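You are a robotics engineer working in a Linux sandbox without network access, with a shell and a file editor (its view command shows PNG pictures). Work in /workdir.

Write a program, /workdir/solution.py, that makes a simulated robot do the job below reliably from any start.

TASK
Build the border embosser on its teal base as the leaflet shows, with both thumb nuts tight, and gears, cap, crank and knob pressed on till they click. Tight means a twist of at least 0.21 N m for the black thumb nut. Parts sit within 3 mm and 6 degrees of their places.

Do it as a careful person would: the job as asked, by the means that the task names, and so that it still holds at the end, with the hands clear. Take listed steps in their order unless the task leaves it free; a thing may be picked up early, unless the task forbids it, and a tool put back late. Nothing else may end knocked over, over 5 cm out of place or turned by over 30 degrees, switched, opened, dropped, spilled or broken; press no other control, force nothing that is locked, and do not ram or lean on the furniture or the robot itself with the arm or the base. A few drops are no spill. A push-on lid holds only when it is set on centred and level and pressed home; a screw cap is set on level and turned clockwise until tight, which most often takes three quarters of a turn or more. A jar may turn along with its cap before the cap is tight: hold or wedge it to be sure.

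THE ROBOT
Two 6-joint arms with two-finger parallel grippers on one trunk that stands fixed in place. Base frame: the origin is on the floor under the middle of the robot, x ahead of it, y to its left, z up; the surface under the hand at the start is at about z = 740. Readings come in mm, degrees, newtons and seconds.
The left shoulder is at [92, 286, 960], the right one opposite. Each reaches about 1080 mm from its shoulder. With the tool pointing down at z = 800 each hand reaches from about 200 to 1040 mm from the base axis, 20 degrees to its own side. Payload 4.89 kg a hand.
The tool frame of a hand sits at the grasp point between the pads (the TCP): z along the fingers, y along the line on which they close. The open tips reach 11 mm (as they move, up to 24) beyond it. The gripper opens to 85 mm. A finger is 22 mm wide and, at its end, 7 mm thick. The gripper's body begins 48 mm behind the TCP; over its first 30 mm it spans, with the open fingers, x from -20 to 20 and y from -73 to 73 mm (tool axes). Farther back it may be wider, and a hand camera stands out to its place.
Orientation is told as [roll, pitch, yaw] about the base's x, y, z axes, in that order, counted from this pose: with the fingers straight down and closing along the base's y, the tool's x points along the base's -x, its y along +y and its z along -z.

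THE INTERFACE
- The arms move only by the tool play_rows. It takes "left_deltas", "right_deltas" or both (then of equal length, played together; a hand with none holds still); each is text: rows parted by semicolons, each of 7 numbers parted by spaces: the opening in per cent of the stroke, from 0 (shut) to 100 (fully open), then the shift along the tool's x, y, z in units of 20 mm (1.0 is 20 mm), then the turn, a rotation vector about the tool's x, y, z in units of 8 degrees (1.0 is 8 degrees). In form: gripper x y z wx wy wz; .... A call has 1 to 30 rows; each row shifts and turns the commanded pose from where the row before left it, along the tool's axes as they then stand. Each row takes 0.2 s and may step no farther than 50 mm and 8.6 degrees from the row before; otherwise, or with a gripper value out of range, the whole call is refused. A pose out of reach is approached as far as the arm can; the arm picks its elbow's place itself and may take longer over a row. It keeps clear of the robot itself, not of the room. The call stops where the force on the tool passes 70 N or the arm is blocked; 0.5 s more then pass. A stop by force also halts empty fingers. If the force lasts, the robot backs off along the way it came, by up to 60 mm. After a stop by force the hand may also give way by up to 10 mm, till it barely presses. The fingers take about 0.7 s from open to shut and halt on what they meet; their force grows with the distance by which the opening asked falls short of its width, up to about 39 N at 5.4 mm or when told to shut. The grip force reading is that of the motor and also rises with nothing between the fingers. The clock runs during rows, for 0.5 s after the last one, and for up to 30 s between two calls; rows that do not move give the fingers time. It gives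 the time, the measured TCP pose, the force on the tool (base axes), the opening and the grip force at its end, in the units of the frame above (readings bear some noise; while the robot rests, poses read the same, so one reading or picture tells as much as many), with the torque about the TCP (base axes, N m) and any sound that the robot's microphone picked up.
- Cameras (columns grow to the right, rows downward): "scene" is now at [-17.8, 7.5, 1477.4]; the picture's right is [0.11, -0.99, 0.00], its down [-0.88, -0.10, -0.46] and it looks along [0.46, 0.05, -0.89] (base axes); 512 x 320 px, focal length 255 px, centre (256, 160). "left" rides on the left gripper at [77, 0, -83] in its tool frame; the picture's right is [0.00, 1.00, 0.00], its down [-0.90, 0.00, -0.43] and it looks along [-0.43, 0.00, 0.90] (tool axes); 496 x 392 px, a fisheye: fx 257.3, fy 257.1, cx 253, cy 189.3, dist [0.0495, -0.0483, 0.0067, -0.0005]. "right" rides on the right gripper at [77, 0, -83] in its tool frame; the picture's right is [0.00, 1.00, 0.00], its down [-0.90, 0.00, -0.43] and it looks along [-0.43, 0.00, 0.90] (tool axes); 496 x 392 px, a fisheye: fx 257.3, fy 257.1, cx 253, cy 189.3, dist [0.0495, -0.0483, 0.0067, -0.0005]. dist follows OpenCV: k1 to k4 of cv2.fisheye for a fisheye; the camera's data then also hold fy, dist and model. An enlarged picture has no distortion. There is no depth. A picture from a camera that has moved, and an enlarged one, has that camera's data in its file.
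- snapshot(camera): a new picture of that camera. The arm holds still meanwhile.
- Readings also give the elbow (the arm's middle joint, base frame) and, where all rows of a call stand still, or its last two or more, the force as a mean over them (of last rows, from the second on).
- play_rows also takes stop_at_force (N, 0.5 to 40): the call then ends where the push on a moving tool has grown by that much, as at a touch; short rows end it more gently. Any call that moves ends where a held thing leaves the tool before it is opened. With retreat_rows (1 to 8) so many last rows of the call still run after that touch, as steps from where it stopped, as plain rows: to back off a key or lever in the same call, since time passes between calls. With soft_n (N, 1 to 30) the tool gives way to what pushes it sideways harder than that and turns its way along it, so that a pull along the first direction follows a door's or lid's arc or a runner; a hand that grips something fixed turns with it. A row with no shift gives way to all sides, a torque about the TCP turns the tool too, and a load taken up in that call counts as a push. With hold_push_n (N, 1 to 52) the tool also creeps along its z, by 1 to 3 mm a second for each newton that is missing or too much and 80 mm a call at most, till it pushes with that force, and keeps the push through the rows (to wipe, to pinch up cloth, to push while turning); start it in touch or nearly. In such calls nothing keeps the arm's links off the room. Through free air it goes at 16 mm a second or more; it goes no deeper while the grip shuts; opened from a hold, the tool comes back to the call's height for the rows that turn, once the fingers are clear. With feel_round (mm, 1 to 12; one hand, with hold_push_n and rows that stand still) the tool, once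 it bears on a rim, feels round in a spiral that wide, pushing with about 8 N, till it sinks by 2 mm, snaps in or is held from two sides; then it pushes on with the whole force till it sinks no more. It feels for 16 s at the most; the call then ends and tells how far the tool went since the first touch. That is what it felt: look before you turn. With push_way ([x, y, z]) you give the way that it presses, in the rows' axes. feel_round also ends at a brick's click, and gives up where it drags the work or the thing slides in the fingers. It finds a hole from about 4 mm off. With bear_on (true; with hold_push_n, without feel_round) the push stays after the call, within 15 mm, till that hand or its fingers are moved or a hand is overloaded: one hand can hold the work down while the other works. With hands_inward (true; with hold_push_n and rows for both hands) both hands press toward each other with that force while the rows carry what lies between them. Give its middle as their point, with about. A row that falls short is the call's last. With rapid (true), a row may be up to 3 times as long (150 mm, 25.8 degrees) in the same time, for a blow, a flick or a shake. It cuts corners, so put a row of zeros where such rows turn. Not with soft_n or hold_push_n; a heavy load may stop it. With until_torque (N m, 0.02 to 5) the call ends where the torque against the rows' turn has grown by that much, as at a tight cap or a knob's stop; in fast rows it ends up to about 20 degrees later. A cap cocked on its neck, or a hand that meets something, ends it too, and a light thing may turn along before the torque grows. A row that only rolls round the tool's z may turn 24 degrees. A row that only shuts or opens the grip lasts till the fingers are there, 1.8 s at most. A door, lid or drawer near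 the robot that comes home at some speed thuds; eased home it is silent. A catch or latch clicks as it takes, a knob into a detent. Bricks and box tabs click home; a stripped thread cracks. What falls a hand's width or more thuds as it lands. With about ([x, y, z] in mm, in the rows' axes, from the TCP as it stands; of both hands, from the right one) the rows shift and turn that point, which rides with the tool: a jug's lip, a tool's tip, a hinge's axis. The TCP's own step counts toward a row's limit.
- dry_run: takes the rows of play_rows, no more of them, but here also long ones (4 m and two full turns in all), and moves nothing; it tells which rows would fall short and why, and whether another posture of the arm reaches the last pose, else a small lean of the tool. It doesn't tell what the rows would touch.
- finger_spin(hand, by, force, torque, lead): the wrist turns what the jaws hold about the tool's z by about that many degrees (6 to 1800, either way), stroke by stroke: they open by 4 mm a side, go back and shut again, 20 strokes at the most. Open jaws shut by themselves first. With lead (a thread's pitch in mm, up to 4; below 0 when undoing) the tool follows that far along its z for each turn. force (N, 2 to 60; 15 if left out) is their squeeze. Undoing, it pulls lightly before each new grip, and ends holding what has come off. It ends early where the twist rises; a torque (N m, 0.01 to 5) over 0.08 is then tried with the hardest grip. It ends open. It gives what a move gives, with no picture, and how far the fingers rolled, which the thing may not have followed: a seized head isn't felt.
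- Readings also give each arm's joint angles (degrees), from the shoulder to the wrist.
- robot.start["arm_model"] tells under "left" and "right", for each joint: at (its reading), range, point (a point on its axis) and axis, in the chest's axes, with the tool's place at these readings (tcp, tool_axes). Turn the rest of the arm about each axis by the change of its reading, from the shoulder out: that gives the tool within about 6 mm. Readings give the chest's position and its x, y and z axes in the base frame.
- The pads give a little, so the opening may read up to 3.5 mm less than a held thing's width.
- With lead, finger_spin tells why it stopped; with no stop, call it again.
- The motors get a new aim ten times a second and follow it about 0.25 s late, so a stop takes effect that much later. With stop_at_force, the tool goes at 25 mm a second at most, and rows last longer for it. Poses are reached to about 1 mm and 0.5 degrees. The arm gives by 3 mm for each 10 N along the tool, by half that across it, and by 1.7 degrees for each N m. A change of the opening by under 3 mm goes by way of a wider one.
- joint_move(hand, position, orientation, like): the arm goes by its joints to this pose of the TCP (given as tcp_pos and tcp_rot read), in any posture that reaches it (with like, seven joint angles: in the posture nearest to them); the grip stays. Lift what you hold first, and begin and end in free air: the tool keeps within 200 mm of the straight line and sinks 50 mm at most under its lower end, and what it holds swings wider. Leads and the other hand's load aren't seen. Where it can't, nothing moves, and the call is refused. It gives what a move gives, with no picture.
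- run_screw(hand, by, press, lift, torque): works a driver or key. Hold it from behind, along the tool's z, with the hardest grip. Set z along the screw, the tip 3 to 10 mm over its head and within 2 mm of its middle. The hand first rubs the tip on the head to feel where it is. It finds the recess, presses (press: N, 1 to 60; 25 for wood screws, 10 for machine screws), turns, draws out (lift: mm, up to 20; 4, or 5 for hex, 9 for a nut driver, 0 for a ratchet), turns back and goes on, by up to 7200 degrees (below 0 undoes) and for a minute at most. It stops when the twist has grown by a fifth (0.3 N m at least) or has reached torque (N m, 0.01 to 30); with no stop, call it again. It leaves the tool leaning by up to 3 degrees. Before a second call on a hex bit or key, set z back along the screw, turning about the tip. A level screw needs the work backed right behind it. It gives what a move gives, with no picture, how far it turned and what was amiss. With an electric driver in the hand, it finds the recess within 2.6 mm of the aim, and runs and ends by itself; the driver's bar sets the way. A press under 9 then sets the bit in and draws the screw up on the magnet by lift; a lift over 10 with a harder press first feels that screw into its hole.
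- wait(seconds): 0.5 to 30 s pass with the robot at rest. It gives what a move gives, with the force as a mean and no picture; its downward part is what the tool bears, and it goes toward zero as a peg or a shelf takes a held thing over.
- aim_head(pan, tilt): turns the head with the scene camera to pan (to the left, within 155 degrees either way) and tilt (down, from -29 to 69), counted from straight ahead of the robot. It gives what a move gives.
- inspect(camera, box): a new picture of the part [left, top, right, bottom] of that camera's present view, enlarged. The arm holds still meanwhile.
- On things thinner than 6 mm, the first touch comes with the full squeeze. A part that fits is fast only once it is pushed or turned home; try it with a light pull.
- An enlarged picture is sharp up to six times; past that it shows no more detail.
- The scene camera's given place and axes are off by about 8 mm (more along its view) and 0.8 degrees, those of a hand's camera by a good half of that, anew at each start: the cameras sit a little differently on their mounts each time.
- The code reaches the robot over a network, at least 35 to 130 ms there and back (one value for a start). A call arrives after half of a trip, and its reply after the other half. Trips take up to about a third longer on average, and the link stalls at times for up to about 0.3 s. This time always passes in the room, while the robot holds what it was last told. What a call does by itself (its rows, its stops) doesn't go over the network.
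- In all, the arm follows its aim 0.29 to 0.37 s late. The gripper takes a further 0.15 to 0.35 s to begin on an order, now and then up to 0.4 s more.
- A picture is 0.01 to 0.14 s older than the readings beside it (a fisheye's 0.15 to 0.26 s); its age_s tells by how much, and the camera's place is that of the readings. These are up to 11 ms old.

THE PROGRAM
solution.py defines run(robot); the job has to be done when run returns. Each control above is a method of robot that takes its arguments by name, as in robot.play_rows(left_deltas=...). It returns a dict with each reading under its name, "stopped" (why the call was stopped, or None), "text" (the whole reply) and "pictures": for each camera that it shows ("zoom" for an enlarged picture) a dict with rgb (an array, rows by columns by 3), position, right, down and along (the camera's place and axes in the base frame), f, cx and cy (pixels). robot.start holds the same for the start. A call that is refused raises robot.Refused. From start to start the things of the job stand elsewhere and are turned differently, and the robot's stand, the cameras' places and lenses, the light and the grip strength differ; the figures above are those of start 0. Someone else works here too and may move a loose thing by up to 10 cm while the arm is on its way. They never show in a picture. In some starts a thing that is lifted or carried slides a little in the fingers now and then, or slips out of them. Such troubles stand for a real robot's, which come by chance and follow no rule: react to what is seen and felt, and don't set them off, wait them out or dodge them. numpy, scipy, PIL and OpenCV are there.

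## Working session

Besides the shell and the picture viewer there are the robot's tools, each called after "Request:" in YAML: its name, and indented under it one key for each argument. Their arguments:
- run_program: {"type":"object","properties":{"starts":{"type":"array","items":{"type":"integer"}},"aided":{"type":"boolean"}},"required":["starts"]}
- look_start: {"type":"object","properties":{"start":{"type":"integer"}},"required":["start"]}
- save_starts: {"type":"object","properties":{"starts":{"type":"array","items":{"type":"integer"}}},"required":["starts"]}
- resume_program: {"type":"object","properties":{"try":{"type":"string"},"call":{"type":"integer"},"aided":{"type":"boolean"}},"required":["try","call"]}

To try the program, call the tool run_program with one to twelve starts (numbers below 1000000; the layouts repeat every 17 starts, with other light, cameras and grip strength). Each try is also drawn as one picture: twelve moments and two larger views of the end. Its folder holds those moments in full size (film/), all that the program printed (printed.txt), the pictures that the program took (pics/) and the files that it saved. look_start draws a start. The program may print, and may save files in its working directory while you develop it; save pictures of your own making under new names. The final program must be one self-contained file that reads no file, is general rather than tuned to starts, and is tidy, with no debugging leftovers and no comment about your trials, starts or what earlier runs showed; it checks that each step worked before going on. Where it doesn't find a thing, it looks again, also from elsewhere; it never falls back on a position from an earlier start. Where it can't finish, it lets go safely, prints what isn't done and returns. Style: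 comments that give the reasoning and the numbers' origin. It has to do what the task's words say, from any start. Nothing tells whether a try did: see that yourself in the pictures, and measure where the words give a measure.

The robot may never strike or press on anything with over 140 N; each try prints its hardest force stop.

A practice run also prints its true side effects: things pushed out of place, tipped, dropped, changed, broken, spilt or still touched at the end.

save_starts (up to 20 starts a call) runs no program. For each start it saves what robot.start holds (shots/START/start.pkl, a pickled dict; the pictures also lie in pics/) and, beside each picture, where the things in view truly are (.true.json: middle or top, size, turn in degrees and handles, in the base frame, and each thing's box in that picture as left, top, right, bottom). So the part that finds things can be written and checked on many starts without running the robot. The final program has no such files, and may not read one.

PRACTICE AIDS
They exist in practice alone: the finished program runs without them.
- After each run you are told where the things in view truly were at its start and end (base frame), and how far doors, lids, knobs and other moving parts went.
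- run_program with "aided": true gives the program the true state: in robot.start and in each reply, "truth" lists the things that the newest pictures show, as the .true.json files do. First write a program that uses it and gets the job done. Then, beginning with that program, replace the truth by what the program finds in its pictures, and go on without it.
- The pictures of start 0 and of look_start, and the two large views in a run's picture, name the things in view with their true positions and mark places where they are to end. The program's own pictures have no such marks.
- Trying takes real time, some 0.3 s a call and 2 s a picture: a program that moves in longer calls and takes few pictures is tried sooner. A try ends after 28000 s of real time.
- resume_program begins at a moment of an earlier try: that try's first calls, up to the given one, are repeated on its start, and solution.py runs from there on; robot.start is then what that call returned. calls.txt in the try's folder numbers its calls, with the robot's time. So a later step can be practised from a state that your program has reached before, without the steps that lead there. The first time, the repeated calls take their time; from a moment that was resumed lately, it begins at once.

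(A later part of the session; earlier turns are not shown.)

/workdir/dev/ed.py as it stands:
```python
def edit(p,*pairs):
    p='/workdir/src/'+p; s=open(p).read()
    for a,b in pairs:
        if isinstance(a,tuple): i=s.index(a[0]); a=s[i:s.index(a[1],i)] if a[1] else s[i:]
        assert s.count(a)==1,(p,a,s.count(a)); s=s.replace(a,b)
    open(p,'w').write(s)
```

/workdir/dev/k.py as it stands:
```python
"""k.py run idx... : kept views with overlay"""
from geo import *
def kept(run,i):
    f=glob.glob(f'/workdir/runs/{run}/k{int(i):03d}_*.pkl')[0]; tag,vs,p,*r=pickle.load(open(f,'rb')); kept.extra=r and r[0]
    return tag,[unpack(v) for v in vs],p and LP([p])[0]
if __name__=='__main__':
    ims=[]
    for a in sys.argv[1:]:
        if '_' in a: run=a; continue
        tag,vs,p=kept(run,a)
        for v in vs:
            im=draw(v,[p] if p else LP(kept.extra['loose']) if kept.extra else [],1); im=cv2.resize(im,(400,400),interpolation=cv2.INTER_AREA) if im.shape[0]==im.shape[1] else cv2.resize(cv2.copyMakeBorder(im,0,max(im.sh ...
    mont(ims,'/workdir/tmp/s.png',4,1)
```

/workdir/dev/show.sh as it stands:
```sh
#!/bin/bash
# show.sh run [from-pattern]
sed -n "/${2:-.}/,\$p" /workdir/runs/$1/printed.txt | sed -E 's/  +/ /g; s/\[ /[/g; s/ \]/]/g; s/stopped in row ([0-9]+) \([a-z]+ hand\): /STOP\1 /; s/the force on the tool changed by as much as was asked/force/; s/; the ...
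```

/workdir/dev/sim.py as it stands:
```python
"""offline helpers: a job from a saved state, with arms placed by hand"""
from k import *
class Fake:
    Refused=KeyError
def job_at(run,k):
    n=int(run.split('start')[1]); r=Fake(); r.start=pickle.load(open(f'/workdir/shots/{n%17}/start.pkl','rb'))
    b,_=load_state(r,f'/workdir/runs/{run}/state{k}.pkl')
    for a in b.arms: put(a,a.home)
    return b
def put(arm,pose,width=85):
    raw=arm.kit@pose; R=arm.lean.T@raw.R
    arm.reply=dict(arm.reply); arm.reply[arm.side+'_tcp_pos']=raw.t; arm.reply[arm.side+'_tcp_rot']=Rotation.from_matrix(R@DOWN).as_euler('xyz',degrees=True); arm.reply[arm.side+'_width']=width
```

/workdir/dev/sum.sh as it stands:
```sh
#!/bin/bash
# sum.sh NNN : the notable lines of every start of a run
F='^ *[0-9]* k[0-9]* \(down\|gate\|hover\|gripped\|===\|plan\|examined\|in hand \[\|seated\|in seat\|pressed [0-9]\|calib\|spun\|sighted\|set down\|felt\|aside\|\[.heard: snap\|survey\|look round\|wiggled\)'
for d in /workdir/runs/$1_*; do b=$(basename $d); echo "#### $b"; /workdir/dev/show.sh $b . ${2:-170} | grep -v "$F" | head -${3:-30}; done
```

Request:
run_program:
  starts: [73,68,53,54,57,59,65,67]

```text
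start 73: the program ran to its end; ended at 1177 s after 620 calls; force stops 1, the hardest at 70 N; side effects: none; picture: runs/019_start73/film.png
truly, at the start (base frame, mm): bronze bush middle [193.0, -52.0, 747.0], turned 119.0 degrees; bronze bush middle [513.0, -62.0, 747.0], turned 131.0 degrees; bronze bush middle [193.0, 141.0, 747.0], turned -175.0 degrees; bronze bush middle [440.0, -181.0, 758.0], turned 12.0 degrees; brass pattern roller middle [379.0, 326.0, 795.0], turned -84.0 degrees; black pressure roller middle [407.0, -299.0, 766.0], turned -22.0 degrees; white strip guide middle [430.0, 237.0, 775.0], turned -112.0 degrees; spacer tube middle [474.0, 335.0, 749.0], turned 7.0 degrees; white strip guide middle [513.0, -182.0, 764.0], turned 85.0 degrees; spacer tube middle [248.0, 53.0, 777.0], turned 12.0 degrees; teal bridge plate middle [297.0, -20.0, 764.0], turned -90.0 degrees; black thumb nut middle [482.0, 153.0, 760.0], turned 170.0 degrees; black thumb nut middle [210.0, -282.0, 749.0], turned -127.0 degrees; orange gear middle [388.0, -194.0, 759.0], turned -151.0 degrees; yellow gear middle [396.0, 119.0, 759.0], turned -159.0 degrees; black spindle cap middle [483.0, 220.0, 757.0], turned -105.0 degrees
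truly, at the end (base frame, mm): bronze bush middle [427.0, -4.0, 765.0], turned 166.0 degrees; bronze bush middle [513.0, -62.0, 747.0], turned 131.0 degrees; bronze bush middle [193.0, 141.0, 747.0], turned -175.0 degrees; bronze bush middle [427.0, -35.0, 765.0], turned 11.0 degrees; brass pattern roller middle [379.0, 326.0, 795.0], turned -84.0 degrees; black pressure roller middle [407.0, -299.0, 766.0], turned -22.0 degrees; white strip guide middle [460.0, -19.0, 782.0], turned -90.0 degrees; spacer tube middle [474.0, 335.0, 749.0], turned 7.0 degrees; white strip guide middle [513.0, -182.0, 764.0], turned 85.0 degrees; spacer tube middle [248.0, 53.0, 777.0], turned 12.0 degrees; teal bridge plate middle [297.0, -20.0, 764.0], turned -90.0 degrees; black thumb nut middle [482.0, 153.0, 760.0], turned 170.0 degrees; black thumb nut middle [210.0, -282.0, 749.0], turned -127.0 degrees; orange gear middle [388.0, -194.0, 759.0], turned -151.0 degrees; yellow gear middle [396.0, 119.0, 759.0], turned -159.0 degrees; black spindle cap middle [483.0, 220.0, 757.0], turned -105.0 degrees

start 68: the program ran to its end; ended at 1449 s after 614 calls; force stops 0; side effects: none; picture: runs/019_start68/film.png
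truly, at the start (base frame, mm): bronze bush middle [507.0, 404.0, 748.0], turned 169.0 degrees; bronze bush middle [251.0, -59.0, 758.0], turned -64.0 degrees; bronze bush middle [211.0, 59.0, 747.0], turned -14.0 degrees; bronze bush middle [197.0, -159.0, 747.0], turned -167.0 degrees; brass pattern roller middle [366.0, 415.0, 795.0], turned -118.0 degrees; black pressure roller middle [531.0, 166.0, 755.0], turned 4.0 degrees; white strip guide middle [436.0, 450.0, 764.0], turned -95.0 degrees; spacer tube middle [516.0, 295.0, 766.0], turned -156.0 degrees; white strip guide middle [397.0, -75.0, 775.0], turned 91.0 degrees; spacer tube middle [251.0, 47.0, 777.0], turned -71.0 degrees; teal bridge plate middle [297.0, 80.0, 764.0], turned -90.0 degrees; black thumb nut middle [206.0, 345.0, 749.0], turned -80.0 degrees; black thumb nut middle [514.0, -99.0, 754.0], turned 76.0 degrees; orange gear middle [428.0, -225.0, 759.0], turned -94.0 degrees; yellow gear middle [258.0, 232.0, 759.0], turned 15.0 degrees; black spindle cap middle [208.0, 182.0, 746.0], turned 63.0 degrees
truly, at the end (base frame, mm): bronze bush middle [427.0, 64.0, 765.0], turned 56.0 degrees; bronze bush middle [428.0, 64.0, 827.0], turned -83.0 degrees; bronze bush middle [427.0, 97.0, 827.0], turned -16.0 degrees; bronze bush middle [427.0, 96.0, 765.0], turned -137.0 degrees; brass pattern roller middle [427.0, 97.0, 814.0], turned -174.0 degrees; black pressure roller middle [427.0, 64.0, 810.0], turned -149.0 degrees; white strip guide middle [460.0, 80.0, 782.0], turned -90.0 degrees; spacer tube middle [427.0, 150.0, 793.0], turned 159.0 degrees; white strip guide middle [394.0, 80.0, 782.0], turned 90.0 degrees; spacer tube middle [427.0, 10.0, 793.0], turned -102.0 degrees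; teal bridge plate middle [427.0, 80.0, 824.0], turned -90.0 degrees; black thumb nut middle [427.0, 150.0, 838.0], turned 123.0 degrees; black thumb nut middle [427.0, 10.0, 838.0], turned 159.0 degrees; orange gear middle [427.0, 97.0, 844.0], turned -50.0 degrees; yellow gear middle [427.0, 64.0, 844.0], turned -5.0 degrees; black spindle cap middle [427.0, 64.0, 858.0], turned 109.0 degrees

start 53: the program ran to its end; ended at 1488 s after 635 calls; force stops 0; side effects: none; picture: runs/019_start53/film.png
truly, at the start (base frame, mm): bronze bush middle [628.0, 303.0, 747.0], turned -36.0 degrees; bronze bush middle [406.0, -359.0, 747.0], turned -178.0 degrees; bronze bush middle [397.0, 118.0, 758.0], turned -177.0 degrees; bronze bush middle [616.0, -174.0, 747.0], turned -24.0 degrees; brass pattern roller middle [469.0, 330.0, 795.0], turned -137.0 degrees; black pressure roller middle [326.0, 20.0, 791.0], turned -21.0 degrees; white strip guide middle [306.0, 130.0, 764.0], turned 121.0 degrees; spacer tube middle [393.0, 171.0, 777.0], turned -168.0 degrees; white strip guide middle [585.0, -262.0, 775.0], turned -56.0 degrees; spacer tube middle [565.0, -372.0, 749.0], turned 174.0 degrees; teal bridge plate middle [397.0, -20.0, 764.0], turned -90.0 degrees; black thumb nut middle [380.0, 223.0, 760.0], turned -38.0 degrees; black thumb nut middle [659.0, -299.0, 749.0], turned 29.0 degrees; orange gear middle [317.0, -56.0, 748.0], turned -19.0 degrees; yellow gear middle [508.0, 176.0, 759.0], turned 104.0 degrees; black spindle cap middle [306.0, 233.0, 746.0], turned -47.0 degrees
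truly, at the end (base frame, mm): bronze bush middle [527.0, -4.0, 765.0], turned -81.0 degrees; bronze bush middle [527.0, -36.0, 765.0], turned -31.0 degrees; bronze bush middle [527.0, -4.0, 827.0], turned 135.0 degrees; bronze bush middle [527.0, -36.0, 827.0], turned 42.0 degrees; brass pattern roller middle [527.0, -4.0, 814.0], turned 178.0 degrees; black pressure roller middle [527.0, -36.0, 810.0], turned -65.0 degrees; white strip guide middle [560.0, -20.0, 782.0], turned 90.0 degrees; spacer tube middle [527.0, 50.0, 793.0], turned 163.0 degrees; white strip guide middle [494.0, -20.0, 782.0], turned -90.0 degrees; spacer tube middle [527.0, -89.0, 793.0], turned -170.0 degrees; teal bridge plate middle [527.0, -20.0, 824.0], turned -90.0 degrees; black thumb nut middle [527.0, 50.0, 838.0], turned -118.0 degrees; black thumb nut middle [527.0, -90.0, 838.0], turned -18.0 degrees; orange gear middle [527.0, -4.0, 844.0], turned 13.0 degrees; yellow gear middle [527.0, -36.0, 844.0], turned 43.0 degrees; black spindle cap middle [527.0, -36.0, 858.0], turned -61.0 degrees

start 54: the program ran to its end; ended at 1453 s after 806 calls; force stops 0; side effects: none; picture: runs/019_start54/film.png
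truly, at the start (base frame, mm): bronze bush middle [549.0, 341.0, 758.0], turned 81.0 degrees; bronze bush middle [467.0, -278.0, 747.0], turned -93.0 degrees; bronze bush middle [282.0, 280.0, 750.0], turned 116.0 degrees; bronze bush middle [350.0, -215.0, 758.0], turned -73.0 degrees; brass pattern roller middle [561.0, 278.0, 795.0], turned 41.0 degrees; black pressure roller middle [451.0, -134.0, 802.0], turned -116.0 degrees; white strip guide middle [340.0, 446.0, 764.0], turned -156.0 degrees; spacer tube middle [386.0, 398.0, 777.0], turned -156.0 degrees; white strip guide middle [261.0, 20.0, 764.0], turned 30.0 degrees; spacer tube middle [460.0, -39.0, 777.0], turned 177.0 degrees; teal bridge plate middle [347.0, 80.0, 764.0], turned -90.0 degrees; black thumb nut middle [342.0, -107.0, 760.0], turned -148.0 degrees; black thumb nut middle [562.0, 45.0, 751.0], turned -102.0 degrees; orange gear middle [261.0, -51.0, 748.0], turned 7.0 degrees; yellow gear middle [271.0, 370.0, 748.0], turned -38.0 degrees; black spindle cap middle [250.0, 210.0, 746.0], turned 43.0 degrees
truly, at the end (base frame, mm): bronze bush middle [477.0, 66.0, 771.0], turned -111.0 degrees; bronze bush middle [477.0, 96.0, 765.0], turned -48.0 degrees; bronze bush middle [282.0, 280.0, 750.0], turned 116.0 degrees; bronze bush middle [516.0, -290.0, 747.0], turned -82.0 degrees; brass pattern roller middle [561.0, 278.0, 795.0], turned 41.0 degrees; black pressure roller middle [451.0, -134.0, 802.0], turned -116.0 degrees; white strip guide middle [340.0, 446.0, 764.0], turned -156.0 degrees; spacer tube middle [386.0, 398.0, 777.0], turned -156.0 degrees; white strip guide middle [261.0, 20.0, 764.0], turned 30.0 degrees; spacer tube middle [460.0, -39.0, 777.0], turned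 177.0 degrees; teal bridge plate middle [347.0, 80.0, 764.0], turned -90.0 degrees; black thumb nut middle [342.0, -107.0, 760.0], turned -147.0 degrees; black thumb nut middle [562.0, 45.0, 751.0], turned -102.0 degrees; orange gear middle [261.0, -51.0, 748.0], turned 7.0 degrees; yellow gear middle [271.0, 370.0, 748.0], turned -38.0 degrees; black spindle cap middle [250.0, 210.0, 746.0], turned 43.0 degrees

start 57: the program ran to its end; ended at 1366 s after 593 calls; force stops 0; side effects: none; picture: runs/019_start57/film.png
truly, at the start (base frame, mm): bronze bush middle [285.0, 23.0, 748.0], turned -162.0 degrees; bronze bush middle [305.0, -255.0, 758.0], turned 57.0 degrees; bronze bush middle [367.0, 131.0, 758.0], turned 46.0 degrees; bronze bush middle [470.0, -187.0, 758.0], turned 18.0 degrees; brass pattern roller middle [558.0, -61.0, 795.0], turned 82.0 degrees; black pressure roller middle [523.0, -453.0, 755.0], turned -178.0 degrees; white strip guide middle [404.0, 217.0, 775.0], turned 6.0 degrees; spacer tube middle [562.0, 42.0, 766.0], turned -12.0 degrees; white strip guide middle [530.0, -194.0, 775.0], turned 39.0 degrees; spacer tube middle [247.0, -343.0, 766.0], turned -86.0 degrees; teal bridge plate middle [347.0, -70.0, 764.0], turned -90.0 degrees; black thumb nut middle [464.0, -262.0, 760.0], turned 103.0 degrees; black thumb nut middle [577.0, -316.0, 749.0], turned -143.0 degrees; orange gear middle [380.0, -396.0, 756.0], turned 20.0 degrees; yellow gear middle [479.0, 116.0, 759.0], turned 131.0 degrees; black spindle cap middle [293.0, 183.0, 757.0], turned 178.0 degrees
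truly, at the end (base frame, mm): bronze bush middle [477.0, -86.0, 827.0], turned 160.0 degrees; bronze bush middle [477.0, -54.0, 765.0], turned 101.0 degrees; bronze bush middle [477.0, -86.0, 765.0], turned -14.0 degrees; bronze bush middle [477.0, -54.0, 827.0], turned -40.0 degrees; brass pattern roller middle [477.0, -54.0, 814.0], turned 82.0 degrees; black pressure roller middle [477.0, -86.0, 810.0], turned -50.0 degrees; white strip guide middle [444.0, -70.0, 782.0], turned -90.0 degrees; spacer tube middle [476.0, 1.0, 793.0], turned -42.0 degrees; white strip guide middle [509.0, -70.0, 782.0], turned 90.0 degrees; spacer tube middle [477.0, -140.0, 793.0], turned -73.0 degrees; teal bridge plate middle [477.0, -70.0, 824.0], turned -90.0 degrees; black thumb nut middle [477.0, -140.0, 838.0], turned 66.0 degrees; black thumb nut middle [476.0, 0.0, 838.0], turned -158.0 degrees; orange gear middle [477.0, -54.0, 844.0], turned 156.0 degrees; yellow gear middle [477.0, -86.0, 844.0], turned 38.0 degrees; black spindle cap middle [477.0, -86.0, 858.0], turned 151.0 degrees

start 59: the program ran to its end; ended at 1419 s after 593 calls; force stops 0; side effects: none; picture: runs/019_start59/film.png
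truly, at the start (base frame, mm): bronze bush middle [616.0, 174.0, 747.0], turned 34.0 degrees; bronze bush middle [551.0, -256.0, 747.0], turned 4.0 degrees; bronze bush middle [568.0, 430.0, 747.0], turned -111.0 degrees; bronze bush middle [446.0, -167.0, 758.0], turned 89.0 degrees; brass pattern roller middle [427.0, 250.0, 806.0], turned -7.0 degrees; black pressure roller middle [612.0, -34.0, 791.0], turned -154.0 degrees; white strip guide middle [353.0, 195.0, 775.0], turned -100.0 degrees; spacer tube middle [483.0, 258.0, 777.0], turned -100.0 degrees; white strip guide middle [509.0, -312.0, 746.0], turned -157.0 degrees; spacer tube middle [474.0, -274.0, 749.0], turned 166.0 degrees; teal bridge plate middle [397.0, 80.0, 764.0], turned -90.0 degrees; black thumb nut middle [318.0, 376.0, 749.0], turned -70.0 degrees; black thumb nut middle [323.0, -200.0, 749.0], turned -47.0 degrees; orange gear middle [332.0, 132.0, 755.0], turned -14.0 degrees; yellow gear middle [508.0, 207.0, 759.0], turned -96.0 degrees; black spindle cap middle [516.0, 397.0, 757.0], turned 162.0 degrees
truly, at the end (base frame, mm): bronze bush middle [527.0, 96.0, 827.0], turned -1.0 degrees; bronze bush middle [527.0, 63.0, 827.0], turned -23.0 degrees; bronze bush middle [527.0, 96.0, 765.0], turned 150.0 degrees; bronze bush middle [527.0, 63.0, 765.0], turned 173.0 degrees; brass pattern roller middle [527.0, 96.0, 814.0], turned -23.0 degrees; black pressure roller middle [527.0, 63.0, 810.0], turned -98.0 degrees; white strip guide middle [560.0, 80.0, 782.0], turned -90.0 degrees; spacer tube middle [527.0, 150.0, 793.0], turned -148.0 degrees; white strip guide middle [494.0, 80.0, 782.0], turned -90.0 degrees; spacer tube middle [526.0, 10.0, 793.0], turned 154.0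 degrees; teal bridge plate middle [527.0, 79.0, 824.0], turned -90.0 degrees; black thumb nut middle [527.0, 10.0, 838.0], turned -113.0 degrees; black thumb nut middle [527.0, 150.0, 838.0], turned -59.0 degrees; orange gear middle [527.0, 96.0, 844.0], turned -59.0 degrees; yellow gear middle [527.0, 63.0, 844.0], turned -130.0 degrees; black spindle cap middle [527.0, 63.0, 858.0], turned 114.0 degrees

start 65: the program ran to its end; ended at 1578 s after 666 calls; force stops 0; side effects: none; picture: runs/019_start65/film.png
truly, at the start (base frame, mm): bronze bush middle [312.0, -37.0, 747.0], turned -167.0 degrees; bronze bush middle [344.0, 36.0, 758.0], turned 40.0 degrees; bronze bush middle [610.0, 324.0, 747.0], turned 56.0 degrees; bronze bush middle [312.0, -130.0, 747.0], turned 12.0 degrees; brass pattern roller middle [308.0, 137.0, 795.0], turned 169.0 degrees; black pressure roller middle [502.0, -238.0, 802.0], turned -170.0 degrees; white strip guide middle [456.0, 288.0, 775.0], turned 115.0 degrees; spacer tube middle [404.0, 287.0, 777.0], turned -64.0 degrees; white strip guide middle [621.0, -190.0, 764.0], turned -100.0 degrees; spacer tube middle [614.0, -259.0, 766.0], turned 167.0 degrees; teal bridge plate middle [397.0, -20.0, 764.0], turned -90.0 degrees; black thumb nut middle [315.0, 286.0, 749.0], turned 30.0 degrees; black thumb nut middle [530.0, -176.0, 760.0], turned 136.0 degrees; orange gear middle [613.0, -124.0, 755.0], turned -164.0 degrees; yellow gear middle [480.0, 342.0, 748.0], turned 132.0 degrees; black spindle cap middle [426.0, 173.0, 757.0], turned -116.0 degrees
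truly, at the end (base frame, mm): bronze bush middle [526.0, -4.0, 827.0], turned -165.0 degrees; bronze bush middle [526.0, -36.0, 765.0], turned -15.0 degrees; bronze bush middle [526.0, -4.0, 765.0], turned -17.0 degrees; bronze bush middle [527.0, -36.0, 827.0], turned 42.0 degrees; brass pattern roller middle [526.0, -4.0, 814.0], turned 167.0 degrees; black pressure roller middle [527.0, -36.0, 810.0], turned -98.0 degrees; white strip guide middle [494.0, -20.0, 782.0], turned 90.0 degrees; spacer tube middle [527.0, 50.0, 793.0], turned -110.0 degrees; white strip guide middle [560.0, -19.0, 782.0], turned -90.0 degrees; spacer tube middle [526.0, -90.0, 793.0], turned -148.0 degrees; teal bridge plate middle [527.0, -20.0, 824.0], turned -90.0 degrees; black thumb nut middle [526.0, 50.0, 838.0], turned -12.0 degrees; black thumb nut middle [527.0, -90.0, 838.0], turned 20.0 degrees; orange gear middle [526.0, -4.0, 844.0], turned -137.0 degrees; yellow gear middle [527.0, -36.0, 844.0], turned 38.0 degrees; black spindle cap middle [527.0, -36.0, 858.0], turned -136.0 degrees

start 67: the program ran to its end; ended at 1710 s after 717 calls; force stops 0; side effects: none; picture: runs/019_start67/film.png
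truly, at the start (base frame, mm): bronze bush middle [372.0, 248.0, 758.0], turned -5.0 degrees; bronze bush middle [468.0, -220.0, 758.0], turned -54.0 degrees; bronze bush middle [281.0, 184.0, 747.0], turned 116.0 degrees; bronze bush middle [304.0, -283.0, 758.0], turned 137.0 degrees; brass pattern roller middle [492.0, 257.0, 806.0], turned 97.0 degrees; black pressure roller middle [403.0, -172.0, 802.0], turned -34.0 degrees; white strip guide middle [349.0, 197.0, 775.0], turned -134.0 degrees; spacer tube middle [400.0, 118.0, 777.0], turned 68.0 degrees; white strip guide middle [330.0, -172.0, 775.0], turned 162.0 degrees; spacer tube middle [381.0, -277.0, 777.0], turned -78.0 degrees; teal bridge plate middle [347.0, -20.0, 764.0], turned -90.0 degrees; black thumb nut middle [455.0, 328.0, 749.0], turned -2.0 degrees; black thumb nut middle [262.0, 74.0, 749.0], turned -43.0 degrees; orange gear middle [255.0, 13.0, 748.0], turned 127.0 degrees; yellow gear middle [362.0, 290.0, 759.0], turned -93.0 degrees; black spindle cap middle [545.0, 117.0, 757.0], turned -127.0 degrees
truly, at the end (base frame, mm): bronze bush middle [477.0, -3.0, 765.0], turned 26.0 degrees; bronze bush middle [477.0, -36.0, 765.0], turned 3.0 degrees; bronze bush middle [477.0, -4.0, 827.0], turned 142.0 degrees; brass pattern roller middle [477.0, -3.0, 814.0], turned 69.0 degrees; black pressure roller middle [477.0, -36.0, 810.0], turned 18.0 degrees; white strip guide middle [444.0, -19.0, 782.0], turned -90.0 degrees; spacer tube middle [476.0, 50.0, 793.0], turned 38.0 degrees; white strip guide middle [510.0, -20.0, 782.0], turned -90.0 degrees; spacer tube middle [477.0, -89.0, 793.0], turned -2.0 degrees; teal bridge plate middle [477.0, -19.0, 824.0], turned -90.0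 degrees; black thumb nut middle [477.0, -90.0, 838.0], turned -160.0 degrees; black thumb nut middle [477.0, 50.0, 838.0], turned -93.0 degrees; orange gear middle [477.0, -3.0, 844.0], turned 118.0 degrees; yellow gear middle [477.0, -36.0, 844.0], turned 165.0 degrees; black spindle cap middle [477.0, -36.0, 858.0], turned -148.0 degrees; silver crank middle [477.0, -28.0, 872.0], turned -90.0 degrees
```

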